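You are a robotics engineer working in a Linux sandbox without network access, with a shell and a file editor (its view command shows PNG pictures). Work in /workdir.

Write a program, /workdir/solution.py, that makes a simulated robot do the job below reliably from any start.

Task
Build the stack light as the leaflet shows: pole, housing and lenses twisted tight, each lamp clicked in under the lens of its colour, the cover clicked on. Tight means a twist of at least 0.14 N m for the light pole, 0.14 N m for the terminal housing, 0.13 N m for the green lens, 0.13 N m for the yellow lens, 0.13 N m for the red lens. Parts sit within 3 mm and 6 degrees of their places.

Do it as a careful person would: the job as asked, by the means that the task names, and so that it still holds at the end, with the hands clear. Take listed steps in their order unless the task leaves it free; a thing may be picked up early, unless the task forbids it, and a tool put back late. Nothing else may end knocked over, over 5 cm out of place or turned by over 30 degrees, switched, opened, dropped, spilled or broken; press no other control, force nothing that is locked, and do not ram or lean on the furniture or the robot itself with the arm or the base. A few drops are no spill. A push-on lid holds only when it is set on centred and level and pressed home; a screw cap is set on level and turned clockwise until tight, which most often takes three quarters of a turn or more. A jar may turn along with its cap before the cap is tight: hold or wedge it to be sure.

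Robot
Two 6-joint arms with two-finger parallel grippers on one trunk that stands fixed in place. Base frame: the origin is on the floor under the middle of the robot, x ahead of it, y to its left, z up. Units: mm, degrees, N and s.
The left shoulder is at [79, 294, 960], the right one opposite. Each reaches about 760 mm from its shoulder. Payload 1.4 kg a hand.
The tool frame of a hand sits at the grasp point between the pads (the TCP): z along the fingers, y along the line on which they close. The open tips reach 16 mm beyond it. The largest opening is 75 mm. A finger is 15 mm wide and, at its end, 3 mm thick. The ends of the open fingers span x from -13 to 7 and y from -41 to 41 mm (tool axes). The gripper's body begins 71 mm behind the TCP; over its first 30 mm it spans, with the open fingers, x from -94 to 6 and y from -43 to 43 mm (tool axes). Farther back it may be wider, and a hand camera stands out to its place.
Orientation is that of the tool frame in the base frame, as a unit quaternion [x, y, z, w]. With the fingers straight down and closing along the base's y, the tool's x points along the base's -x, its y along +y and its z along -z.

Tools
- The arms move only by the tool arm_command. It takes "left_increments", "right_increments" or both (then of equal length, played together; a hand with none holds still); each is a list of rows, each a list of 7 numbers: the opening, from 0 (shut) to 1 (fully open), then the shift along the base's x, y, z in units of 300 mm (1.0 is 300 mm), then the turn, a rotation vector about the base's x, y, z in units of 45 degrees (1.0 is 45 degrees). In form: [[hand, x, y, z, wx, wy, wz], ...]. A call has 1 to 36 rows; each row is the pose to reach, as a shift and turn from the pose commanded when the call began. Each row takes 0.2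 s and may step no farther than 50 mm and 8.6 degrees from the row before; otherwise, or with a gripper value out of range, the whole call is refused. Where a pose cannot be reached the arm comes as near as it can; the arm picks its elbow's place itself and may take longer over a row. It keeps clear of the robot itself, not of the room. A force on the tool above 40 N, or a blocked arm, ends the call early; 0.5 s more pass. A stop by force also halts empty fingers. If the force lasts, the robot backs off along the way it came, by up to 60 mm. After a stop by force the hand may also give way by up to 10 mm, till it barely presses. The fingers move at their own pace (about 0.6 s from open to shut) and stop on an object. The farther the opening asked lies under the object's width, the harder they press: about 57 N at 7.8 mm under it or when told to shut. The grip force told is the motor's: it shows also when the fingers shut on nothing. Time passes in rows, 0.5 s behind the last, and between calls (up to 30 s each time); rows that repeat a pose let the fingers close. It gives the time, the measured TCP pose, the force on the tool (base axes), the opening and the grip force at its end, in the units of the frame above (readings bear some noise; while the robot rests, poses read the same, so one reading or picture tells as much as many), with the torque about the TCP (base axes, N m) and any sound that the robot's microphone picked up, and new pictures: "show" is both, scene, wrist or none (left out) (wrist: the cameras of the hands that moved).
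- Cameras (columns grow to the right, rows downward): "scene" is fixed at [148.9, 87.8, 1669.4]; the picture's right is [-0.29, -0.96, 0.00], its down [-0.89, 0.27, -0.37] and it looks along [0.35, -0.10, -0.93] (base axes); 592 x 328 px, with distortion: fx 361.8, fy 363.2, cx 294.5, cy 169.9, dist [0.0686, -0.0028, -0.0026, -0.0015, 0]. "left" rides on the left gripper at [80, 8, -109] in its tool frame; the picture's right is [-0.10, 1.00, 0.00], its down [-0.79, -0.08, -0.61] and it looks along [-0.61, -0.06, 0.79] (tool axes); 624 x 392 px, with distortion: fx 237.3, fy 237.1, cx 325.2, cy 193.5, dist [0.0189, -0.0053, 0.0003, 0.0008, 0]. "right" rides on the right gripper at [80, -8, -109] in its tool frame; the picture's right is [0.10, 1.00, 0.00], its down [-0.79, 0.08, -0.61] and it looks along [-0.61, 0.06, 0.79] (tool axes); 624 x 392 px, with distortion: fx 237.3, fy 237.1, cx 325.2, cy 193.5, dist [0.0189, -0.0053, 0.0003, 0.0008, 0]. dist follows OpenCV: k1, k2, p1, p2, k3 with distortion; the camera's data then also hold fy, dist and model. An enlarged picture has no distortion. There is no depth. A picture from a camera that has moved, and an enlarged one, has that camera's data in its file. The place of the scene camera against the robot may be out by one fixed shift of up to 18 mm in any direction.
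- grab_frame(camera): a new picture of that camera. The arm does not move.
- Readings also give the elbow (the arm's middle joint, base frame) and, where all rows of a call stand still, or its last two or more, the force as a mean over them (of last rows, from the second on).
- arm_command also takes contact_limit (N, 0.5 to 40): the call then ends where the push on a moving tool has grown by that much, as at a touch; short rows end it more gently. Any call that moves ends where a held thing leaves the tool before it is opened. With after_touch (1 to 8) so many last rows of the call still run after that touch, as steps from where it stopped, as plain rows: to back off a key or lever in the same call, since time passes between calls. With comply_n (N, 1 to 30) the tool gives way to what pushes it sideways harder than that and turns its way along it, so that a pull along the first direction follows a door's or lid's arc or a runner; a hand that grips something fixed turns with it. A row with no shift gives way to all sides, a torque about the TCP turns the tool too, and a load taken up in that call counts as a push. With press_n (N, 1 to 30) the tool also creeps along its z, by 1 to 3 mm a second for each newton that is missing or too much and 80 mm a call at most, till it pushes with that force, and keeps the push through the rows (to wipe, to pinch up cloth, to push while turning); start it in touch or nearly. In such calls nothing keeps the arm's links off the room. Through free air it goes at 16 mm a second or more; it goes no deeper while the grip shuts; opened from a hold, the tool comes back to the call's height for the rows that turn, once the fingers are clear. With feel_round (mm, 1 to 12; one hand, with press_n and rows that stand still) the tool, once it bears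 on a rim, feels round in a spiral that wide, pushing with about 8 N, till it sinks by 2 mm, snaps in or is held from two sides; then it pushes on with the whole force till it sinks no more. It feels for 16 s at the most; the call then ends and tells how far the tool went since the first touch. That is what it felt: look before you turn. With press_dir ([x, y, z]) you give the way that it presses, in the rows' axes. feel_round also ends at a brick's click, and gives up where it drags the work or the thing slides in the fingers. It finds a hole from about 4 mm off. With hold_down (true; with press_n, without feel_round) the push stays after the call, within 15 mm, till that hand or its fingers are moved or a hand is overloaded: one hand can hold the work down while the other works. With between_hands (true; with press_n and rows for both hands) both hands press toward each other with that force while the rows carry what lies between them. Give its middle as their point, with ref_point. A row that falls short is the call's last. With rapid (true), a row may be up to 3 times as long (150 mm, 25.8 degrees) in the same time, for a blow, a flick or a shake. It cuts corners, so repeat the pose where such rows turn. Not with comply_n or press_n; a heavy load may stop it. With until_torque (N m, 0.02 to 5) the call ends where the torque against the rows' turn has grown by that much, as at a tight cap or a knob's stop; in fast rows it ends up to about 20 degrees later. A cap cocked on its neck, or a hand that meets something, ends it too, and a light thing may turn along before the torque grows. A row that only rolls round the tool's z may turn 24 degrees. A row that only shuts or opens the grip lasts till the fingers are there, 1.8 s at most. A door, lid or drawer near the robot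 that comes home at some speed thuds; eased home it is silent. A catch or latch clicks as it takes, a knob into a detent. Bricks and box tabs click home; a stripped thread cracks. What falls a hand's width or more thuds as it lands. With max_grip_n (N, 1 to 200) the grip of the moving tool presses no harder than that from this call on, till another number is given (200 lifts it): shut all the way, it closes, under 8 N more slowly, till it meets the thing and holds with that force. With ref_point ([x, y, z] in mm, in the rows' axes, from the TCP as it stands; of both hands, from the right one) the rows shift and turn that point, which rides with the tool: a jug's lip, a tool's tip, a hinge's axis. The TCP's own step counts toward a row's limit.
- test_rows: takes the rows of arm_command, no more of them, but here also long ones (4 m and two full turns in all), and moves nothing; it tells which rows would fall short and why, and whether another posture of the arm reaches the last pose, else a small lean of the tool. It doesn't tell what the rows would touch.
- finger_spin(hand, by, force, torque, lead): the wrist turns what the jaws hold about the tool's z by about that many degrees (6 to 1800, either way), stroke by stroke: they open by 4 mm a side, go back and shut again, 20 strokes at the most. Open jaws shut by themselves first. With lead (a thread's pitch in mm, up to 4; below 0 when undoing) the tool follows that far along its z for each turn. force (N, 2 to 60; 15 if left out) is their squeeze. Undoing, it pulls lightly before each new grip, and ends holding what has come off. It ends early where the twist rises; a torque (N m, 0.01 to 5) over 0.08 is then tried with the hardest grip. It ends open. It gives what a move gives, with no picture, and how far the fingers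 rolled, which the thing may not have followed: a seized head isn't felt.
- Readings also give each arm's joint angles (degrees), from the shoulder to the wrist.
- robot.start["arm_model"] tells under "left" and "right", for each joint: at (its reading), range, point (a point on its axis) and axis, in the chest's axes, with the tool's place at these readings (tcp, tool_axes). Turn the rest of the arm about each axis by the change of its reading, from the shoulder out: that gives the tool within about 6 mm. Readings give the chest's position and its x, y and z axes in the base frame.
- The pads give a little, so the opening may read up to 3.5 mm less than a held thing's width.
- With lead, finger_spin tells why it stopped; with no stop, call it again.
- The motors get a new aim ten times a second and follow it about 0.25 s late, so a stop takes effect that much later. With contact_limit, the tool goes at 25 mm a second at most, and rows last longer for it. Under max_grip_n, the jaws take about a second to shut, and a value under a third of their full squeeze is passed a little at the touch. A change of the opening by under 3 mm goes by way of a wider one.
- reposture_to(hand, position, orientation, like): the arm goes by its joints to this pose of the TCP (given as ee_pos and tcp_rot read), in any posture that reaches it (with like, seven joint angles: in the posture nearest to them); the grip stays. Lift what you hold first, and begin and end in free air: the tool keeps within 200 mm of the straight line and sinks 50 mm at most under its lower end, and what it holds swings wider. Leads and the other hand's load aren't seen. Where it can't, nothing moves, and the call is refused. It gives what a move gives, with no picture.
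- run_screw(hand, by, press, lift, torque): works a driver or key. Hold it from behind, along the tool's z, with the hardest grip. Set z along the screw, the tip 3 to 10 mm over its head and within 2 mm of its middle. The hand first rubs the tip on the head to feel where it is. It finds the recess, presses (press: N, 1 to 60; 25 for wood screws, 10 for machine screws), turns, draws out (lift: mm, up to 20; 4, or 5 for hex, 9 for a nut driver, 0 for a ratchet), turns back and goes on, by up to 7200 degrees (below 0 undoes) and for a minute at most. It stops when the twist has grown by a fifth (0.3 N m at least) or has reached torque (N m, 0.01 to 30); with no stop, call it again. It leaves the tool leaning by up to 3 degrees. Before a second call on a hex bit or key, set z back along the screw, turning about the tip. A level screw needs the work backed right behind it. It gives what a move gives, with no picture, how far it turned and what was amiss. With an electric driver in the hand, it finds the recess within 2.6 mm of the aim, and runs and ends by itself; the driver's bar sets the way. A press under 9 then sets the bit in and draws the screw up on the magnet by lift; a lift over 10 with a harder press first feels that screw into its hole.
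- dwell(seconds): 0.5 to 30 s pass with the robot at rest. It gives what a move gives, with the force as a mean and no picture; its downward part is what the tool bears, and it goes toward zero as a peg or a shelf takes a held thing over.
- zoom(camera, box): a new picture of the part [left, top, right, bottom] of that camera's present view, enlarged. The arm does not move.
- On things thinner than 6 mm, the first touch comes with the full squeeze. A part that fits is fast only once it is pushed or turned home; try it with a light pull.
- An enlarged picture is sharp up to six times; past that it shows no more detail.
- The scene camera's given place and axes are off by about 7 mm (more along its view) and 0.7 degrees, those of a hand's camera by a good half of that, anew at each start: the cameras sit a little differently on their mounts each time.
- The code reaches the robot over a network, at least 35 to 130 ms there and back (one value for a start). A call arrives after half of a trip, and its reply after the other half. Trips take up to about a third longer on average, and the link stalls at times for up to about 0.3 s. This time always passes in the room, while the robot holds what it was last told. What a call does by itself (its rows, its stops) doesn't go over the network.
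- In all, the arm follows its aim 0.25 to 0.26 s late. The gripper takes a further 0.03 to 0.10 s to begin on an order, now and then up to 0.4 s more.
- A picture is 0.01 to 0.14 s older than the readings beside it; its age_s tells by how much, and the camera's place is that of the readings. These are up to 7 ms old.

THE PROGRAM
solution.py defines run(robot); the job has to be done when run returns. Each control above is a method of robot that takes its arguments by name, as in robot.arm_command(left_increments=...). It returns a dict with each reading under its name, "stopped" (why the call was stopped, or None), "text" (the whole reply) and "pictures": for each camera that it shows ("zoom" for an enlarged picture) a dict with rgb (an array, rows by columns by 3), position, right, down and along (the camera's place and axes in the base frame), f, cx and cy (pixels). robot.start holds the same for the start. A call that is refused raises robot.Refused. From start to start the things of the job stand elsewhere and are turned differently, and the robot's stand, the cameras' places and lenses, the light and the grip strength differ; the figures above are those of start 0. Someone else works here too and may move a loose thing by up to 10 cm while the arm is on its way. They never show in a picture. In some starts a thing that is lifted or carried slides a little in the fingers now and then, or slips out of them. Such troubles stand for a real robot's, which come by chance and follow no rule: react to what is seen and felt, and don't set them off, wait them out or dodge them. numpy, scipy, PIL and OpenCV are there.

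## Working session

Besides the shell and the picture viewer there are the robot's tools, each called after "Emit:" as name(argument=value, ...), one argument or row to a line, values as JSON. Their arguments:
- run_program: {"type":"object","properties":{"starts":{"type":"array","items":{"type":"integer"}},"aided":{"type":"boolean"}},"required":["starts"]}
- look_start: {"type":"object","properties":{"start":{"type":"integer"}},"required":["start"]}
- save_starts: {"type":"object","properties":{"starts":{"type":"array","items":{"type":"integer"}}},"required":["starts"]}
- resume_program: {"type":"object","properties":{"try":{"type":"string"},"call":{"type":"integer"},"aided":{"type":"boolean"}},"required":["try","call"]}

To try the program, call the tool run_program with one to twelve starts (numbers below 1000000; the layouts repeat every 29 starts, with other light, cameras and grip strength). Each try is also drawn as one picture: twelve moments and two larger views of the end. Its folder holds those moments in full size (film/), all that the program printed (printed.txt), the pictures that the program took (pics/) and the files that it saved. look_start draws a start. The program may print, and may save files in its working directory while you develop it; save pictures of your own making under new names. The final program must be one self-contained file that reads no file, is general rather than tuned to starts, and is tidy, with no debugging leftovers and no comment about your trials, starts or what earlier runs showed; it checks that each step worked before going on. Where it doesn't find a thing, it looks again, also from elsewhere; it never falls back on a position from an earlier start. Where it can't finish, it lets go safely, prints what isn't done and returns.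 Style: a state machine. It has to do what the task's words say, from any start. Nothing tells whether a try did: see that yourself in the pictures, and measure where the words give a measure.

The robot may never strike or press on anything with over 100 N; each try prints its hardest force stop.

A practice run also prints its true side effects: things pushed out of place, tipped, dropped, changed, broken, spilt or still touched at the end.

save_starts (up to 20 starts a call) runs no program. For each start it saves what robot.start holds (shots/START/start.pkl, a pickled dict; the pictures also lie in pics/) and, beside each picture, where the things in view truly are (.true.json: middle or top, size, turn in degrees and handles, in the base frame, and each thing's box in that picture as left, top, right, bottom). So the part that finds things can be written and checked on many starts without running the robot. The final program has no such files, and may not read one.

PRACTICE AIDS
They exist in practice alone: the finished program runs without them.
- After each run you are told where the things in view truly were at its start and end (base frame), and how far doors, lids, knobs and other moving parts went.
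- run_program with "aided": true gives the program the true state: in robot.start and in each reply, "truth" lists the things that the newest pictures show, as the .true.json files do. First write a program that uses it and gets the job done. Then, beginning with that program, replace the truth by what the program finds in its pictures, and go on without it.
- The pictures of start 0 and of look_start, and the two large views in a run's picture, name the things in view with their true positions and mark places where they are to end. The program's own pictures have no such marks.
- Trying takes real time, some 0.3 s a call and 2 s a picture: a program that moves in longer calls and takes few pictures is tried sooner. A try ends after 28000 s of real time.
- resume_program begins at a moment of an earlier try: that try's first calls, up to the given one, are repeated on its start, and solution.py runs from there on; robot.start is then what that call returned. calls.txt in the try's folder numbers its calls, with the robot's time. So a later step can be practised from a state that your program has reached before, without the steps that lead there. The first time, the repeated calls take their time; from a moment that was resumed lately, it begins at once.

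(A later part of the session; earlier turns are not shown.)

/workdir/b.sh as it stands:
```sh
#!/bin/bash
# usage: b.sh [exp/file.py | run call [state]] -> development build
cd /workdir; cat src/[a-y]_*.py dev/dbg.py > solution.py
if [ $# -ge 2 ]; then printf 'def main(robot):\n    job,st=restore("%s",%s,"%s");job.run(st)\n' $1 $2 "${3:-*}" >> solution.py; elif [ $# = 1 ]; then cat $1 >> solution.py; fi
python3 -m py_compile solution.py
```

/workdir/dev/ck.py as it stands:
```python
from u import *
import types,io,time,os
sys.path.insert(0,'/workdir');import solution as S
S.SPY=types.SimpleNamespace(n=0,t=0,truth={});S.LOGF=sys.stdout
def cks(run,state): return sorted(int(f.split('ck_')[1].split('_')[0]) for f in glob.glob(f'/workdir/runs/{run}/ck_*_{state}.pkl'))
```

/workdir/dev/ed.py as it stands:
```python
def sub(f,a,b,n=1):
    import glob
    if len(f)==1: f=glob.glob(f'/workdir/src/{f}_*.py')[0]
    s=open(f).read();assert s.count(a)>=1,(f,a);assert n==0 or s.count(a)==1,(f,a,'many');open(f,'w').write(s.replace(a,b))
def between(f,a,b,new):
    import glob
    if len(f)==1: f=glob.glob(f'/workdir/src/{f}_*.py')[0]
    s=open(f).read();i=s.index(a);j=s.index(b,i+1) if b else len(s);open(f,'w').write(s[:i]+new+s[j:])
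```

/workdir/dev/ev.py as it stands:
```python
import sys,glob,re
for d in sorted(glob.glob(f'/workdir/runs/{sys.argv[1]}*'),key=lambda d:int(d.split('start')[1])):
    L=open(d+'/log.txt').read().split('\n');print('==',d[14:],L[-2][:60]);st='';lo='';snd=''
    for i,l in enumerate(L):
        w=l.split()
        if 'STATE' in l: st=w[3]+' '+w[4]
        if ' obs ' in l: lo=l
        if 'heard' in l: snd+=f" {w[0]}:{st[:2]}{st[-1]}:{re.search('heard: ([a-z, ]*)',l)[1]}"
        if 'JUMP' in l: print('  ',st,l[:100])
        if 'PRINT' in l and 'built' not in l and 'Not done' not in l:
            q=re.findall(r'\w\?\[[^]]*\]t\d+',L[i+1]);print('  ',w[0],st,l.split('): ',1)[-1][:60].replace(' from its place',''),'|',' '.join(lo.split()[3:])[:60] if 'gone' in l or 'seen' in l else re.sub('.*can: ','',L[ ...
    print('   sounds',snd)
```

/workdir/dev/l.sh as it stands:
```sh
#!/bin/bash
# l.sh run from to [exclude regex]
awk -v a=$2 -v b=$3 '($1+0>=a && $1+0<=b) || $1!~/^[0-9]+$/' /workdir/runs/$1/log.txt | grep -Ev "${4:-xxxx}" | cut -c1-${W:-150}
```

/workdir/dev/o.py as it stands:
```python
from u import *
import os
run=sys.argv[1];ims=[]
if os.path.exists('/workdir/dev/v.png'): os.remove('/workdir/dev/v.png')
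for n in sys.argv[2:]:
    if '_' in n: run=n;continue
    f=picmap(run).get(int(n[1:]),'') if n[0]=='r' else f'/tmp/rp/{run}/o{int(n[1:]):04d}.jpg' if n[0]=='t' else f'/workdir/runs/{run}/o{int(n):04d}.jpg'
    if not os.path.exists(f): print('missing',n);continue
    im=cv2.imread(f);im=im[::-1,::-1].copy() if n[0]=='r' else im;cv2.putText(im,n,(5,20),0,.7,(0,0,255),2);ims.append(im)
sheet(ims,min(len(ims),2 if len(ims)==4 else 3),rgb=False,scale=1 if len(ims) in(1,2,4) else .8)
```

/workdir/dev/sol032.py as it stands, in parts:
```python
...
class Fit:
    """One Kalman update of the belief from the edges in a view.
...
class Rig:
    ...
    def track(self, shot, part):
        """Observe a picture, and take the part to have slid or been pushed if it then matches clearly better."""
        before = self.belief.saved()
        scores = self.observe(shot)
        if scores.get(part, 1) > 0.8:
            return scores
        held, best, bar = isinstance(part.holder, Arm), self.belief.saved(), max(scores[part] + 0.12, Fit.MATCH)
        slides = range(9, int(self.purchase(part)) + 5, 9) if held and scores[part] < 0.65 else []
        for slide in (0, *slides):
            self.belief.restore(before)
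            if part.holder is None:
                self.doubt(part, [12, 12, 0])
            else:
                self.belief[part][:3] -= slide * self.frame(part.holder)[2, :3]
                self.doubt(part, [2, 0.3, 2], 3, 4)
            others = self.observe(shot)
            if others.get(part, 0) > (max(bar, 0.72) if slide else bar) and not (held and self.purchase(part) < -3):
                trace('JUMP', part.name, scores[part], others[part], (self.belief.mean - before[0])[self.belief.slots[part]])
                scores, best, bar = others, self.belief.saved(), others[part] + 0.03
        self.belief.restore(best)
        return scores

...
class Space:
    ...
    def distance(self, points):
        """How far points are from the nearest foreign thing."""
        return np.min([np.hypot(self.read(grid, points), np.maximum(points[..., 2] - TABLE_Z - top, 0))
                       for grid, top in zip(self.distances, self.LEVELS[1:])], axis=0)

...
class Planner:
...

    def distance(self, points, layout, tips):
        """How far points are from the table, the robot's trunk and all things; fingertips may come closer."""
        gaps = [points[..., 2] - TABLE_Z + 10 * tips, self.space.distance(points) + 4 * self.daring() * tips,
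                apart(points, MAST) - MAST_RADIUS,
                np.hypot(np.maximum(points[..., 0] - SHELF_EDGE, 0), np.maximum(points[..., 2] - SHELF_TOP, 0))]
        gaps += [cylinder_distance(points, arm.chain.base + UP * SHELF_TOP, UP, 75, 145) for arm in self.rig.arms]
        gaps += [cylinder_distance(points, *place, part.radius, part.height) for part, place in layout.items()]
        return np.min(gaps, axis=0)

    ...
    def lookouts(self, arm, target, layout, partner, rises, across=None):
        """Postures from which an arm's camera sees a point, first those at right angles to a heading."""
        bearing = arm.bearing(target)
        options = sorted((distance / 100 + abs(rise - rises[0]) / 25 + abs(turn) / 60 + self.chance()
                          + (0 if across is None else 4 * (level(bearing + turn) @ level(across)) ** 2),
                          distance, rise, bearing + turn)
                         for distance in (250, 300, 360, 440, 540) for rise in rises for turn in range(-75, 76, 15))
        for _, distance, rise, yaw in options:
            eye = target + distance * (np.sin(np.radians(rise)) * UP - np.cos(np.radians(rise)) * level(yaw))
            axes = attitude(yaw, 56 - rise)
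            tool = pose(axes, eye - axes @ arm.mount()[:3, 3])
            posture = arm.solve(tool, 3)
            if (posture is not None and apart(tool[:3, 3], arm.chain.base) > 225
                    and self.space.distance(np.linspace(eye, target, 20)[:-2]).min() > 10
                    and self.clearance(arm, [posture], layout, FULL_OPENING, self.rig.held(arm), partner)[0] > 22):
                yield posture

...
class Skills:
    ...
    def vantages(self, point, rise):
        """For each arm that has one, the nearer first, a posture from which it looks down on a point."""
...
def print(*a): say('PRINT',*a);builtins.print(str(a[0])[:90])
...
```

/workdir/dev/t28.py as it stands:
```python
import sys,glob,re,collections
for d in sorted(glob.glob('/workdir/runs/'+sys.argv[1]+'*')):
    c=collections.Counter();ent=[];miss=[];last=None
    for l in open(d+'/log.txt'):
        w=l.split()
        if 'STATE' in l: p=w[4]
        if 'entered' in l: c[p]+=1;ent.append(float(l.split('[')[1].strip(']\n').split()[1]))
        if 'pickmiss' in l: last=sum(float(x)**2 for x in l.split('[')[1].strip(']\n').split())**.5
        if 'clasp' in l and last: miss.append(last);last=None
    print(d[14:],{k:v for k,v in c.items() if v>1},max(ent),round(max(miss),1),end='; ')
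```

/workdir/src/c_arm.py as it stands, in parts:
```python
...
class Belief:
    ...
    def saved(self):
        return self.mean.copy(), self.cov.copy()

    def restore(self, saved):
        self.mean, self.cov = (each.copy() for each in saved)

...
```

```bash
cd /workdir/dev; python3 ev.py 032 | cut -c1-170; python3 t27.py 032 | cut -c1-200; python3 t28.py 032 2>&1 | tail -20 | cut -c1-200
```

```text
== 032_start233 799 1640s real 1882.06 cpu 109.72
   set_on g 383 800s JUMP green lamp 0.74 0.86 [ 0.78  0.15 -0.64 -0.04 -0.01  0.01]
   750 pick C the top cover is gone | left x1.0 C0.00
   sounds  403:seg:snap 547:sey:snap 660:ser:snap 791:seC:snap
== 032_start234 789 1580s real 1764.49 cpu 92.76
   set_on H 219 464s JUMP terminal housing 0.17 0.98 [ 8.99  0.72 16.49 -0.04 -0.03  0.02]
   sounds  389:prg:snap 556:sey:snap 685:ser:snap 781:seC:snap
== 032_start235 746 1473s real 1714.87 cpu 106.1
   sounds  370:seg:snap 497:pry:snap 632:ser:snap 739:prC:snap
== 032_start236 707 1369s real 1607.9 cpu 90.99
   sounds  362:seg:snap 498:sey:snap 595:ser:snap 699:seC:snap
== 032_start237 693 1357s real 1605.23 cpu 94.26
   sounds  360:seg:snap 468:sey:snap 596:ser:snap 685:seC:snap
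== 032_start238 812 1666s real 1960.5 cpu 142.93
   set_on P 96 193s JUMP light pole 0.32 0.55 [ -4.87  -0.02 -10.83  -0.     0.01   0.  ]
   set_on P 98 197s JUMP light pole 0.57 0.97 [ 4.69 -0.03 10.77  0.02 -0.01 -0.01]
   set_on P 99 197s JUMP light pole 0.29 0.49 [ -4.79   0.02 -10.92  -0.01   0.02   0.  ]
   set_on P 104 215s JUMP light pole 0.6 0.97 [ 4.79 -0.01 10.93  0.01 -0.02 -0.01]
   set_on P 105 215s JUMP light pole 0.26 0.52 [ -4.89   0.02 -10.99  -0.01   0.03  -0.  ]
   set_on P 110 233s JUMP light pole 0.33 0.76 [ 5.53  0.07  9.82 -0.01 -0.03  0.  ]
   set_on P 110 233s JUMP light pole 0.76 0.97 [ 4.8  -0.06 11.24  0.   -0.03 -0.  ]
   set_on P 111 233s JUMP light pole 0.25 0.47 [ -4.53   0.02 -10.28  -0.01   0.03  -0.  ]
   set_on P 116 251s JUMP light pole 0.56 0.95 [ 4.62  0.02 10.14  0.   -0.03 -0.01]
   set_on P 131 290s JUMP light pole 0.3 0.53 [ -4.71   0.   -10.64  -0.01   0.03   0.  ]
   set_on P 133 293s JUMP light pole 0.58 0.87 [ 4.81  0.01 10.43  0.01 -0.03 -0.01]
   set_on P 133 293s JUMP light pole 0.87 0.98 [ 4.77 -0.   10.44  0.01 -0.03 -0.01]
   set_on P 134 293s JUMP light pole 0.28 0.52 [-3.18  0.01 -7.06 -0.02  0.01  0.01]
   set_on P 139 311s JUMP light pole 0.36 0.95 [ 3.27 -0.02  7.09  0.02 -0.01 -0.01]
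   set_on P 160 361s JUMP light pole 0.02 0.56 [ -3.99  -0.01 -10.85  -0.01   0.03   0.  ]
   set_on P 162 364s JUMP light pole 0.54 0.7 [ 5.76  0.23  7.36 -0.04 -0.02  0.02]
   set_on P 162 364s JUMP light pole 0.7 0.96 [ 4.05 -0.   10.73  0.01 -0.03 -0.01]
   sounds  477:prg:snap 576:pry:snap 689:prr:snap 805:prC:snap
== 032_start239 724 1542s real 1729.04 cpu 98.63
   set_on y 529 1150s JUMP yellow lamp 0.08 0.68 [ 0.13 -0.1  -0.19  0.    0.   -0.  ]
   sounds  403:seg:snap 530:pry:snap 623:ser:snap 715:seC:snap
== 032_start240 878 1748s real 1955.01 cpu 117.19
   118 twist P the terminal housing is gone | right x1.0 F0.95 P0.73 H0.00 G0.85 y0.88 Y1.00 r1.00 C1.00
   sounds  454:seg:snap 574:sey:snap 740:ser:snap 870:seC:snap
== 032_start241 758 1559s real 1815.65 cpu 99.41
   sounds  367:seg:snap 480:pry:snap 620:prr:snap 751:prC:snap
== 032_start251 718 1454s real 1661.82 cpu 97.38
   sounds  398:seg:snap 531:sey:snap 617:ser:snap 710:seC:snap
== 032_start253 726 1435s real 1637.45 cpu 93.92
   pick F 54 122s JUMP light foot 0.74 0.96 [ 1.74  0.49 -0.   -0.   -0.    0.  ]
   set_down r 563 1127s JUMP red lamp 0.64 0.87 [ 0.01  0.12  0.99 -0.05  0.01  0.06]
   sounds  387:prg:snap 475:sey:snap 602:ser:snap 719:prC:snap
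== 032_start259 776 1571s real 1786.01 cpu 95.29
   sounds  390:prg:snap 539:sey:snap 634:ser:snap 768:seC:snap
233 idle [0. 0.] lag [0.   0.05 0.11] tq [0.   0.05 0.11] off 4 | tq [0.42 0.53 0.57 0.58 0.48] off [5. 4. 3. 5. 4.]
234 idle [0. 0.] lag [0.   0.05 0.09] tq [0.   0.05 0.09] off 8 | tq [0.54 0.51 0.53 0.61 0.58] off [4. 3. 3. 2. 3.]
235 idle [0. 0.] lag [0.02 0.05 0.1 ] tq [0.02 0.05 0.1 ] off 5 | tq [0.57 0.47 0.47 0.53 0.58] off [2. 5. 3. 5. 4.]
236 idle [0. 0.] lag [0.01 0.05 0.09] tq [0.01 0.05 0.09] off 6 | tq [0.51 0.51 0.54 0.56 0.59] off [2. 5. 5. 5. 5.]
237 idle [0. 0.] lag [0.02 0.05 0.1 ] tq [0.02 0.05 0.1 ] off 7 | tq [0.56 0.5  0.64 0.65 0.54] off [4. 5. 5. 5. 5.]
238 idle [0. 0.] lag [0.01 0.05 0.09] tq [0.01 0.05 0.09] off 7 | tq [0.52 0.48 0.42 0.47 0.53] off [3. 4. 8. 7. 6.]
239 idle [0. 0.] lag [0.01 0.05 0.09] tq [0.   0.06 0.1 ] off 9 | tq [0.57 0.54 0.53 0.62 0.61] off [2. 2. 4. 6. 2.]
240 idle [0. 0.] lag [0.01 0.05 0.1 ] tq [0.02 0.05 0.1 ] off 4 | tq [0.58 0.52 0.56 0.53 0.49] off [5. 5. 7. 7. 8.]
241 idle [0. 0.] lag [0.01 0.04 0.09] tq [0.   0.04 0.09] off 4 | tq [0.56 0.51 0.56 0.56 0.56] off [2. 5. 1. 1. 1.]
251 idle [0. 0.] lag [0.01 0.05 0.1 ] tq [0.02 0.05 0.1 ] off 10 | tq [0.43 0.53 0.48 0.66 0.54] off [6. 6. 7. 8. 4.]
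253 idle [0. 0.] lag [-0.01  0.04  0.08] tq [-0.01  0.05  0.08] off 3 | tq [0.47 0.52 0.59 0.51 0.5 ] off [4. 3. 3. 5. 5.]
259 idle [0. 0.] lag [0.   0.04 0.09] tq [0.   0.04 0.08] off 10 | tq [0.52 0.54 0.57 0.64 0.57] off [3. 2. 5. 6. 4.]
032_start233 {} 1.14 2.4; 032_start234 {} 0.97 5.2; 032_start235 {} 0.82 2.4; 032_start236 {} 0.8 2.3; 032_start237 {} 1.22 1.9; 032_start238 {'P': 4} 0.72 2.2; 032_start239 {} 0.71 2.0; 032_start240 
```

View /workdir/runs/032_start253/film.png

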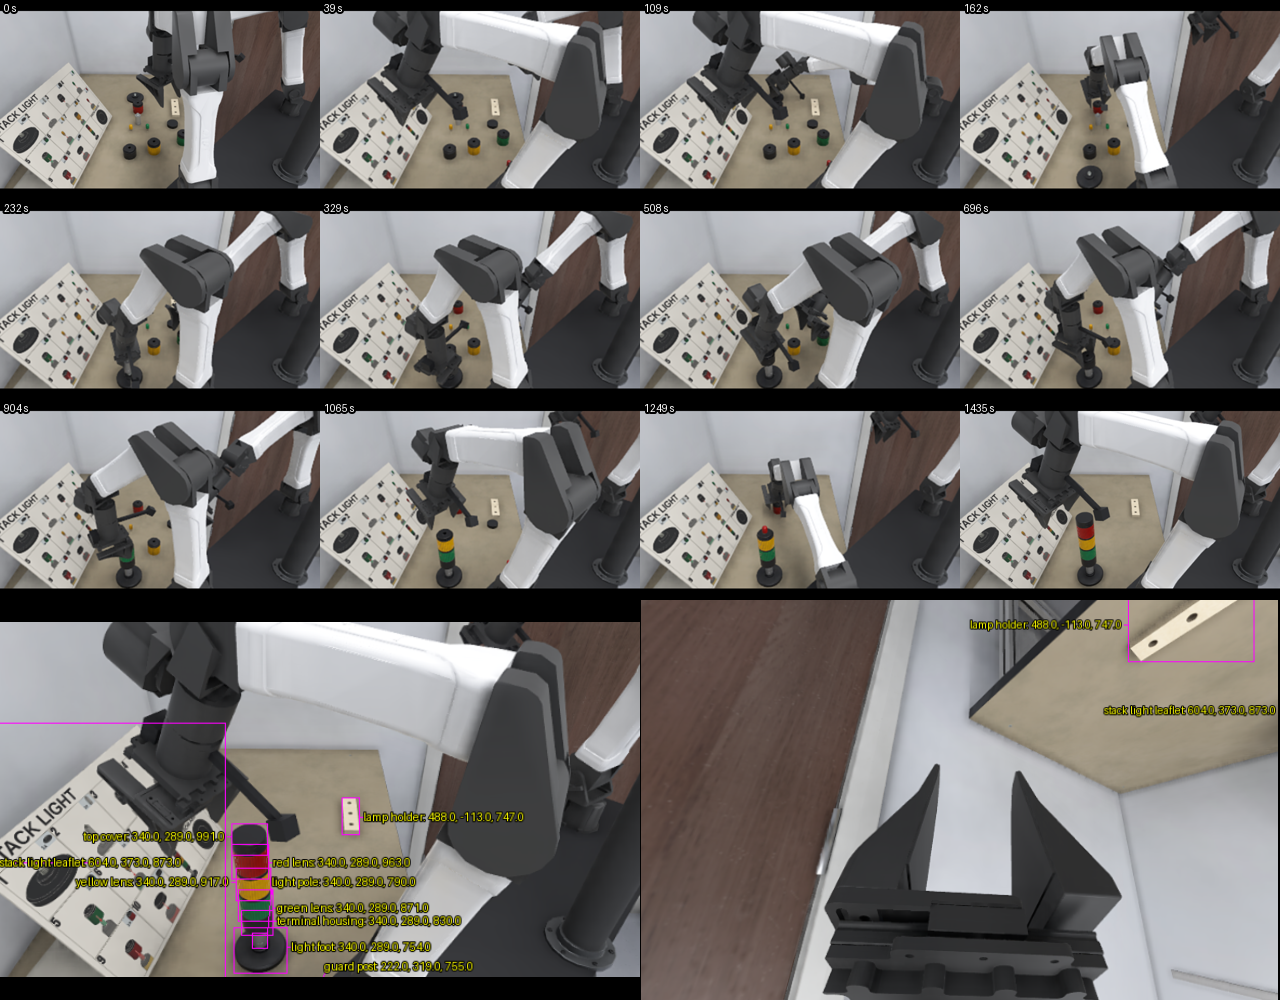

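```bash
cd /workdir/dev; W=130 ./l.sh 032_start238 84 172 'settle|pickmiss' | head -90; python3 o.py 032_start238 2 95 96 99 r99 2>&1 | tail -3
```

```text
84 173s obs left x2.7 F1.00 P0.94 y1.00 Y0.83 r0.98 R0.97
84 173s inhand [14.03 -0.01 33.87 -0.42 -0.   -0.91]
86 180s obs right x1.0 F0.19 P1.00 H0.96 g1.00 y0.89 Y0.37 R0.99 C0.61
86 180s obs right x1.0 F0.19 P1.00 H0.96 g1.00 y0.89 Y0.37 R0.99 C0.58
88 183s obs left x1.7 F0.93 P0.93 H0.91 G0.97 y0.94 Y0.97 r0.93 R1.00
89 183s obs right x4.4 F0.16 P0.89 H0.97 Y0.55 r0.73 C0.53
89 183s gauge P [ 1.   -0.62 23.29] [-0.46 -0.15] None
91 187s obs left x1.8 F0.89 P0.94 H0.97 G0.97 y0.94 Y0.91 r0.60 R1.00
92 187s obs right x4.7 F0.15 P0.68 H0.96 Y0.57 r0.71 C0.53
92 187s obs right x4.7 F0.15 P0.74 H0.96 Y0.57 r0.71 C0.53
92 187s gauge P [ 4.12 -2.93 16.02] [-1.29  0.8 ] None
92 187s trim [ 0.    1.6   0.   -0.03 -0.05  0.  ]
93 191s entered [7.85 0.5 ]
95 193s obs left x2.0 F0.92 P0.95 H1.00 g1.00 G1.00 y0.96 Y0.93 R0.96
96 193s obs right x5.1 F0.17 P0.32 H0.97 Y0.44 r0.74 C0.43
96 193s obs right x5.1 F0.15 P0.55 H0.97 Y0.44 r0.74 C0.43
96 193s JUMP light pole 0.32 0.55 [ -4.87  -0.02 -10.83  -0.     0.01   0.  ]
96 193s obs right x5.1 F0.18 P0.34 H0.97 Y0.44 r0.74 C0.43
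96 193s obs right x5.1 F0.18 P0.40 H0.97 Y0.44 r0.74 C0.43
96 193s obs right x5.1 F0.18 P0.31 H0.97 Y0.44 r0.74 C0.43
96 193s obs right x5.1 F0.18 P0.16 H0.97 Y0.44 r0.74 C0.43
96 193s gauge P [ 0.1  -0.22 17.3 ] [0.3  0.43] None
98 197s obs left x1.7 F0.85 P0.57 H1.00 G0.97 y0.95 Y0.90 R0.97
98 197s obs left x1.7 F0.94 P0.97 H1.00 g1.00 G0.98 y0.95 Y0.89 R0.97
98 197s JUMP light pole 0.57 0.97 [ 4.69 -0.03 10.77  0.02 -0.01 -0.01]
98 197s obs left x1.7 F0.94 P0.97 H1.00 g1.00 G0.97 y0.95 Y0.90 R0.97
98 197s obs left x1.7 F0.94 P0.98 H1.00 g1.00 G0.97 y0.95 Y0.90 R0.97
98 197s obs left x1.7 F0.94 P0.68 H1.00 g0.86 G0.97 y0.95 Y0.90 R0.97
98 197s obs left x1.7 F0.94 P0.60 H1.00 g0.86 G0.97 y0.95 Y0.90 R0.97
98 197s obs left x1.7 F0.94 P0.58 H1.00 g0.86 G0.97 y0.95 Y0.90 R0.97
99 197s obs right x5.0 F0.16 P0.29 H0.97 Y0.44 r0.65 C0.45
99 197s obs right x5.0 F0.14 P0.49 H0.97 Y0.45 r0.65 C0.45
99 197s JUMP light pole 0.29 0.49 [ -4.79   0.02 -10.92  -0.01   0.02   0.  ]
99 197s obs right x5.0 F0.17 P0.21 H0.97 Y0.44 r0.70 C0.41
99 197s obs right x5.0 F0.17 P0.09 H0.97 Y0.45 r0.65 C0.41
99 197s obs right x5.0 F0.17 P0.03 H0.97 Y0.45 r0.65 C0.45
99 197s obs right x5.0 F0.17 P0.02 H0.97 Y0.44 r0.65 C0.45
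99 197s gauge P [-0.09 -0.07 18.69] [0.84 1.12] None
104 215s obs left x1.8 F0.85 P0.60 H0.97 G0.97 y0.95 Y0.96 R1.00
104 215s obs left x1.8 F0.95 P0.97 H0.97 g1.00 G0.97 y0.95 Y0.95 R1.00
104 215s JUMP light pole 0.6 0.97 [ 4.79 -0.01 10.93  0.01 -0.02 -0.01]
104 215s obs left x1.8 F0.95 P0.97 H0.97 g1.00 G0.97 y0.95 Y0.95 R1.00
104 215s obs left x1.8 F0.95 P0.97 H0.97 g1.00 G0.97 y0.95 Y0.95 R1.00
104 215s obs left x1.8 F0.95 P0.70 H0.97 g0.72 G0.97 y0.95 Y0.95 R1.00
104 215s obs left x1.8 F0.94 P0.60 H0.97 g0.72 G0.97 y0.95 Y0.95 R1.00
104 215s obs left x1.8 F0.95 P0.58 H0.97 g0.72 G0.97 y0.95 Y0.95 R1.00
105 215s obs right x5.0 F0.16 P0.26 H0.97 Y0.43 r0.87 C0.44
105 215s obs right x5.0 F0.14 P0.52 H0.97 Y0.43 r0.87 C0.44
105 215s JUMP light pole 0.26 0.52 [ -4.89   0.02 -10.99  -0.01   0.03  -0.  ]
105 215s obs right x5.0 F0.17 P0.04 H0.97 Y0.43 r0.87 C0.40
105 215s obs right x5.0 F0.17 P0.02 H0.97 Y0.43 r0.87 C0.43
105 215s obs right x5.0 F0.17 P0.01 H0.97 Y0.43 r0.87 C0.44
105 215s obs right x5.0 F0.17 P0.04 H0.97 Y0.43 r0.87 C0.44
105 215s gauge P [ 0.34 -0.82 17.8 ] [-0.12  0.47] None
105 215s trim [ 0.    2.29  0.   -1.45  0.1   0.  ]
110 233s obs left x1.8 F0.86 P0.33 H0.99 G0.97 y0.95 Y0.98 R1.00
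110 233s obs left x1.8 F0.94 P0.76 H0.98 g1.00 G0.97 y0.95 Y0.98 R1.00
110 233s JUMP light pole 0.33 0.76 [ 5.53  0.07  9.82 -0.01 -0.03  0.  ]
110 233s obs left x1.8 F0.94 P0.97 H0.98 g1.00 G0.97 y0.95 Y0.98 R1.00
110 233s JUMP light pole 0.76 0.97 [ 4.8  -0.06 11.24  0.   -0.03 -0.  ]
110 233s obs left x1.8 F0.94 P0.97 H0.98 g0.97 G0.97 y0.95 Y0.98 R1.00
110 233s obs left x1.8 F0.95 P0.67 H0.99 g0.70 G0.97 y0.95 Y0.97 R1.00
110 233s obs left x1.8 F0.94 P0.63 H0.99 g0.70 G0.97 y0.95 Y0.97 R1.00
110 233s obs left x1.8 F0.95 P0.61 H0.99 g0.70 G0.97 y0.95 Y0.97 R1.00
111 233s obs right x5.0 F0.17 P0.25 H0.97 Y0.45 r0.77 C0.40
111 233s obs right x5.0 F0.16 P0.47 H0.97 Y0.45 r0.77 C0.40
111 233s JUMP light pole 0.25 0.47 [ -4.53   0.02 -10.28  -0.01   0.03  -0.  ]
111 233s obs right x5.0 F0.17 P0.27 H0.97 Y0.45 r0.73 C0.41
111 233s obs right x5.0 F0.17 P0.15 H0.97 Y0.45 r0.77 C0.40
111 233s obs right x5.0 F0.18 P0.06 H0.97 Y0.45 r0.77 C0.40
111 233s obs right x5.0 F0.17 P0.07 H0.97 Y0.45 r0.73 C0.40
111 233s gauge P [ 0.33 -0.98 16.94] [-0.31  0.21] None
111 233s trim [ 0.    2.07  0.   -1.27  0.14  0.  ]
116 251s obs left x1.8 F0.86 P0.56 H0.98 G0.97 y0.91 Y0.97 R1.00
116 251s obs left x1.8 F0.95 P0.95 H0.98 g1.00 G0.97 y0.91 Y0.97 R1.00
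116 251s JUMP light pole 0.56 0.95 [ 4.62  0.02 10.14  0.   -0.03 -0.01]
116 251s obs left x1.8 F0.95 P0.96 H0.98 g1.00 G0.97 y0.91 Y0.97 R1.00
116 251s obs left x1.8 F0.95 P0.97 H0.98 g1.00 G0.97 y0.91 Y0.96 R1.00
116 251s obs left x1.8 F0.95 P0.66 H0.98 g0.77 G0.97 y0.86 Y0.96 R1.00
116 251s obs left x1.8 F0.95 P0.63 H0.98 g0.77 G0.97 y0.86 Y0.97 R1.00
116 251s obs left x1.8 F0.95 P0.63 H0.98 g0.77 G0.97 y0.91 Y0.96 R1.00
117 251s obs right x5.0 F0.15 P0.26 H0.97 Y0.45 r0.86 C0.45
117 251s obs right x5.0 F0.13 P0.05 H0.97 Y0.45 r0.91 C0.44
117 251s obs right x5.0 F0.16 P0.08 H0.97 Y0.45 r0.91 C0.40
117 251s obs right x5.0 F0.16 P0.04 H0.97 Y0.45 r0.95 C0.40
117 251s obs right x5.0 F0.16 P0.06 H0.97 Y0.45 r0.91 C0.45
117 251s obs right x5.0 F0.16 P0.03 H0.97 Y0.45 r0.91 C0.45
117 251s gauge P [ 0.67 -0.82  5.84] [-2.04 -0.2 ] None
117 251s trim [ 0.   -0.73  0.    0.73  0.07  0.  ]
122 269s obs left x2.0 F0.93 P0.95 H0.99 g1.00 G1.00 y0.88 Y0.96 R1.00
missing 2
```

View /workdir/dev/v.png

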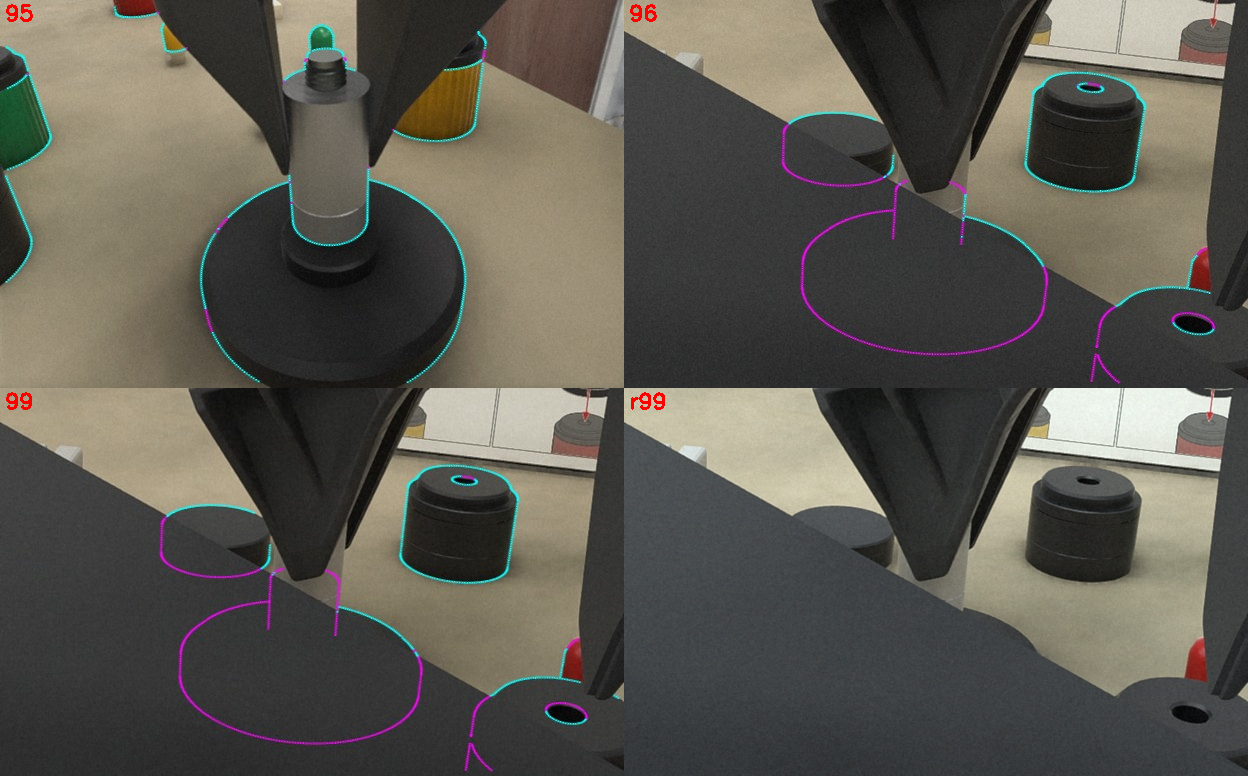

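```bash
cd /workdir; grep -n "MATCH =" src/*.py; grep -H JUMP runs/02[6-9]_*/log.txt runs/03*/log.txt | grep -v 032_start238 | awk '{ if ($7+0<0.74) print }' | cut -c6-130; cat dev/t23.py; cat src/f_space.py
```

```text
src/d_fit.py:12:    MATCH = 0.45
028_start201/log.txt:455 923s JUMP yellow lamp 0.33 0.73 [-0.16  0.1   1.03  0.01 -0.01 -0.  ]
028_start210/log.txt:68 149s JUMP light pole 0.48 0.71 [ -8.66   0.22 -19.74  -0.    -0.01   0.  ]
028_start210/log.txt:72 160s JUMP light pole 0.15 0.5 [ 0.2   0.01  0.64 -0.    0.    0.  ]
029_start217/log.txt:479 1003s JUMP yellow lamp 0.31 0.71 [ 1.84  0.    1.39  0.01 -0.01 -0.01]
029_start222/log.txt:638 1264s JUMP top cover 0.07 0.59 [12.92  0.37 23.56 -0.02 -0.    0.01]
029_start222/log.txt:642 1273s JUMP top cover 0.0 0.6 [ 8.07 -0.12 10.15 -0.01  0.    0.  ]
029_start222/log.txt:643 1273s JUMP top cover 0.05 0.5 [14.84 -0.03 31.05 -0.03 -0.    0.02]
029_start222/log.txt:648 1294s JUMP top cover 0.0 0.62 [ 3.09  0.96  7.51  0.24  0.04 -0.16]
029_start223/log.txt:118 261s JUMP light pole 0.13 0.7 [ 0.1  -0.01  1.78 -0.   -0.03  0.  ]
032_start239/log.txt:529 1150s JUMP yellow lamp 0.08 0.68 [ 0.13 -0.1  -0.19  0.    0.   -0.  ]
# plan-only walk through the whole job from each first checkpoint
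from ck import *
import itertools
S.LOGF=open('/dev/null','w')
def walk(job):
    rig,pl=job.rig,job.planner;out=[];pl.site=None;job.part=job.foot;pl.attempts=0
    for p in rig.parts: p.fast=False
    def go(a,q):
        w=pl.route(a,q);a.q=q-a.error(a.q,a.load);a.load=a.loads(a.q);a.q=q-a.error(a.q,a.load)
        if w is None: out.append('!route')
    def watch(part,a,post,yaw):
        o=rig.other(a);q=pl.first_in_reach(o,pl.posts(a,rig.seat(part)[0],rig.layout(),post,yaw))
        if q is None: out.append('!view')
        else: go(o,q)
    st=job.plan
    while st!=job.finish:
        try: st=st()
        except S.Setback as e: out.append('!'+S.short(job.part));st=job.plan;continue
        if st==job.pick:
            t=job.transfer;a=t.pick.arm;p=t.part;out.append(f"{S.short(p)}{a.hand[0]}{t.pick.tilt}{'v' if t.place else ''}")
            go(rig.other(a),S.station(rig.other(a),*S.PARK));go(a,t.pick.postures[-1]);p.holder=a;rig.belief.mean[rig.belief.slots[p]]=[0,0,15+p.grip_height,0,0,-1];go(a,t.drop.postures[-1])
            if t.place: rig.rest(p,t.place[0],t.place[1],1)
            else:
                watch(p,a,t.drop.postures,t.drop.yaw);rig.put(p,p.under,*rig.seat(p),[.1]*3,.1);p.fast=True
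                if p.torque:
                    s=pl.stroke(p,rig.place(p)[0],rig.layout());out[-1]+=f'({s.arm.hand[0]}{s.tilt},{s.first-s.last:.0f})' if s else '(!stroke)'
            st=job.plan
    return out
if __name__=='__main__':
  for d in sorted(sum((glob.glob('/workdir/runs/'+a+'*') for a in sys.argv[1:]),[])):
    run=d.split('/')[-1];t=time.time();job,st=S.restore(run,cks(run,'plan')[0],'plan');out=walk(job)
    print(run[4:],job.planner.site[:2].round(),f'{time.time()-t:.0f}s',*out,flush=True)


# ---------------------------------------------------------------- planning


class Space:
    """Where the table is bare, and how high the things stand that are no part of the kit."""
    CELL, LOW, HIGH = 5, np.array([-300, -900]), np.array([1000, 900])
    LEVELS = (0, 20, 40, 70, 110, 160, 220, 280)

    def __init__(self, rig, shots):
        self.cells = lattice(self.LOW, self.HIGH, self.CELL)
        heights = self.carve(shots, rig.layout())
        self.margins = inset(heights == 0) * self.CELL
        table = self.hull(self.margins > 10)
        reach = np.min([apart(self.cells, arm.chain.base) for arm in rig.arms], axis=0)
        before_table = self.hull(table | (reach < 420)) & ~table
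        self.heights = np.minimum(heights, np.where(before_table, 40, np.maximum(40, 1.5 * (reach - 270))))
        self.distances = [np.maximum(inset(self.heights <= height) - 0.5, 0) * self.CELL for height in self.LEVELS[:-1]]

    def carve(self, shots, layout):
        """For each cell, the lowest level through which the table was seen."""
        pictures = []
        for shot in shots:
            picture = np.where(shot.materials == HIDDEN, HIDDEN, OTHER).astype(np.uint8)
            picture[grown(shot.scene(layout).mask(shot.view), 2) & ~grown(picture == HIDDEN, 3)] = BLACK
            picture[grown(grown(shot.materials == TABLE, -2), 2)] = TABLE
            pictures.append(picture)
        heights = np.full(self.cells.shape[:2], self.LEVELS[-1])
        for height in self.LEVELS[-2::-1]:
            points = np.insert(self.cells, 2, TABLE_Z + height, axis=2)
            seen = np.array([sample(picture, shot.pixels(points), cv2.INTER_NEAREST) for shot, picture in zip(shots, pictures)])
            free = (seen == TABLE).sum(0) + 0.5 * (seen == BLACK).sum(0) > (seen == OTHER).sum(0)
            free |= (seen == TABLE).any(0) & (height > 0)
            for part, (base, _) in layout.items():
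                free |= apart(self.cells, base) < part.radius + 8
            heights[grown(grown(grown(free, -2), 3), -1)] = height
        return heights

    @staticmethod
    def hull(mask):
        mask = mask.astype(np.uint8)
        return cv2.fillConvexPoly(mask, cv2.convexHull(cv2.findNonZero(mask)), 1) > 0

    def read(self, grid, points):
        index = np.clip(np.round((points[..., :2] - self.LOW) / self.CELL).astype(int), 0, np.array(grid.shape[::-1]) - 1)
        return grid[index[..., 1], index[..., 0]]

    def distance(self, points):
        """How far points are from the nearest foreign thing."""
        return np.min([np.hypot(self.read(grid, points), np.maximum(points[..., 2] - TABLE_Z - top, 0))
                       for grid, top in zip(self.distances, self.LEVELS[1:])], axis=0)

    def spots(self, radius):
        """Places with this much bare table around them."""
        return np.insert(self.cells[::3, ::3][self.margins[::3, ::3] > radius], 2, TABLE_Z, axis=1).astype(float)
```

```bash
cd /workdir/dev; python3 - <<'E'
from ed import *
sub('g','and self.space.distance(np.linspace(eye, target, 20)[:-2]).min() > 10','and self.distance(np.linspace(eye, target, 30)[:-3], {}).min() > 10')
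sub('g','def distance(self, points, layout, tips):','def distance(self, points, layout, tips=False):')
sub('e','self.belief.saved(), max(scores[part] + 0.12, Fit.MATCH)','self.belief.saved(), max(scores[part] + 0.12, 0.65)')
E
cd ..; ./b.sh; cd dev; (timeout 570 python3 t23.py 032 > /tmp/a.txt 2>&1 &) ; timeout 570 python3 t23.py 030 > /tmp/b.txt 2>&1; sleep 5; cut -c1-190 /tmp/a.txt /tmp/b.txt
```

```text
start233 [285. 120.] 3s Fl25v Pl48v Pl25(l0,180) Hl25(l0,210) gl16 Gr25v Gl25(l0,210) yr48v yl25 Yl25(l0,210) rl25 Rl33(l0,210) Cl25
start234 [405. 345.] 3s Fl25v Pl25(l0,210) Hl25(l0,210) gl25 Gr59v Gl25(l0,210) yr33v yl25 Yl25(l0,210) rr25v rl25 Rl41(l0,210) Cl33
start235 [330.  90.] 7s Fl48v Pl25(l0,210) Hl25(l0,210) gr25 Gl33(l0,210) yl25 Yl25(l0,210) rr25v rl25 Rl16(l0,210) Cl33
start236 [315. 150.] 3s Fl25v Pl25(l0,210) Hl25(l0,210) gl25 Gl64v Gl25(l0,210) yl33 Yl25(l0,210) rl25 Rl25(l0,210) Cl33
start237 [360. 195.] 3s Fl25v Pl33(l0,210) Hl0(l0,210) gl41 Gl25(l0,210) yl25 Yr25v Yl25(l0,210) rl33 Rl25(l0,210) Cl25
start238 [285. 120.] 4s Fl25v Pl25(l0,180) Hl25(l0,210) gl25 Gl25(l0,210) yl25 Yl25(l0,210) rl25 Rr25v Rl25(l0,210) Cl25
start239 [300. -60.] 4s Fr25v Pr25(r0,210) Hr41(r0,210) gr25 Gr25(r0,210) yr25 Yl41(r0,210) rr25 Rl33(r0,210) Cr25
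start240 [390. 210.] 3s Hl25v Fl25v Pl25(l0,210) Hl25(l0,210) gr41 Gl25(l0,210) yl33 Yl25(l0,210) rl48v rl25 Rr25v Rl25(l0,210) Cl25
start241 [323. 138.] 2s Pl25(l0,210) Hl25(l0,210) gl41 Gl25(l0,210) yl41 Yl25(l0,210) rr25v rl25 Rr54v Rl25(l0,210) Cl33
start251 [300. 120.] 2s Fl25v Pl25(l0,210) Hl25(l0,210) gl25 Gr25v Gl25(l0,210) yl33 Yl25(l0,210) rl33 Rl25(l0,210) Cl25
start253 [330. 300.] 5s Fr48v Pl25(l0,210) Hl25(l0,210) gl25 Gl25(l0,210) yl25 Yl25(l0,210) rl-8v rl25 Rl33(l0,210) Cl25
start259 [345. 375.] 5s Fl48v Pl25(l0,210) Hl25(l0,210) gl25 Gl41(l0,210) yr25v yl25 Yl25(l0,210) rl25 Rl33(l0,210) Cr0v Cl25
start219 [360. 240.] 3s Fl25v Pl0(l0,210) Hl25(l0,210) gl25 Gr59v Gl25(l0,210) yr25v yl25 Yl25(l0,210) rr33v rl25 Rl25(l0,210) Cl16
start222 [300. 120.] 4s Fl25v Pl25(l0,210) Hl25(l0,210) gl25 Gr25v Gl25(l0,210) yl33 Yl25(l0,210) rl33 Rl25(l0,210) Cl25
start224 [330. 285.] 5s Fr48v Pl25(l0,210) Hl25(l0,210) gl25 Gl25(l0,210) yl25 Yl25(l0,210) rl-8v rl25 Rl33(l0,210) Cl25
start225 [298.  70.] 5s Pl25(l0,210) Hl25(l0,210) gl54v gl25 Gr41(l0,210) yl25 Yl25(l0,210) rl33 Rl25(l0,210) Cl25
start226 [390. 360.] 3s Fl41v Pl25(l0,210) Hl25(l0,210) gl25 Gr48v Gl25(l0,210) yl25 Yl25(l0,210) rl25 Rl25(l0,210) Cl25
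start227 [345. 225.] 3s Fl25v Pl25(l0,210) Hl25(l0,210) gl33 Gl33(l0,210) yl25 Yl25(l0,210) rl25 Rl41(l0,210) Cl16
start228 [390. 375.] 4s Fl25v Pl33(l0,210) Hl25(l0,210) gl25 Gr41v Gl25(l0,210) yl41 Yl25(l0,210) rl33 Rl33(l0,210) Cl25
start229 [300. 120.] 5s Fl25v Pl41(l0,210) Hl25(l0,210) gl25 Gl33(l0,210) yr48v yl25 Yl25(l0,210) rl25 Rl48v Rl25(l0,210) Cl25
start230 [345. 375.] 5s Fl48v Pl25(l0,210) Hl25(l0,210) gl25 Gl41(l0,210) yr25v yl25 Yl25(l0,210) rl25 Rl25(l0,210) Cr0v Cl25
start231 [315.  90.] 6s Fl25v Pl25(l0,210) Hl25(l0,210) gl25 Gr25(l0,210) yl25 Yr16(l0,210) rr54v rl25 Rl48v Rl25(l0,210) Cl33
start232 [334. 153.] 2s Pl25(l0,210) Hl25(l0,210) gl33 Gr33v Gl25(l0,210) yl25 Yl25(l0,210) rl33 Rl25(l0,210) Cl25
start248 [360. 255.] 3s Fl25v Pl0(l0,210) Hl25(l0,210) gl25 Gr59v Gl25(l0,210) yr25v yl25 Yl25(l0,210) rr33v rl25 Rl25(l0,210) Cl25
```

```bash
cd /workdir/dev; cat > t38.py <<'E'
from ck import *
job,st=S.restore('032_start253',cks('032_start253','plan')[0],'plan')
for p in [(217,118),(195,0),(195,100),(230,200),(250,200),(250,300),(240,-200),(300,-250),(170,50),(700,0),(300,300)]:
    print(p,[[a.hand[0] for a,q in job.vantages(np.array([*p,755.]),r)] for r in (40,54,36)])
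E
python3 t38.py
```

```text
(217, 118) [['l', 'r'], ['l', 'r'], ['l', 'r']]
(195, 0) [['l'], ['r', 'l'], ['l']]
(195, 100) [['l', 'r'], ['l', 'r'], ['l', 'r']]
(230, 200) [['r'], ['r'], ['r']]
(250, 200) [['r'], ['l', 'r'], ['r']]
(250, 300) [['r'], ['l', 'r'], ['r']]
(240, -200) [['l'], ['r', 'l'], ['l']]
(300, -250) [['l'], ['r'], ['l']]
(170, 50) [['l', 'r'], ['l', 'r'], ['l', 'r']]
(700, 0) [['l', 'r'], [], ['l', 'r']]
(300, 300) [['l', 'r'], ['l', 'r'], ['l', 'r']]
```

```bash
cd /workdir; ./b.sh; cp solution.py dev/sol033.py
```

```text
(no output)
```

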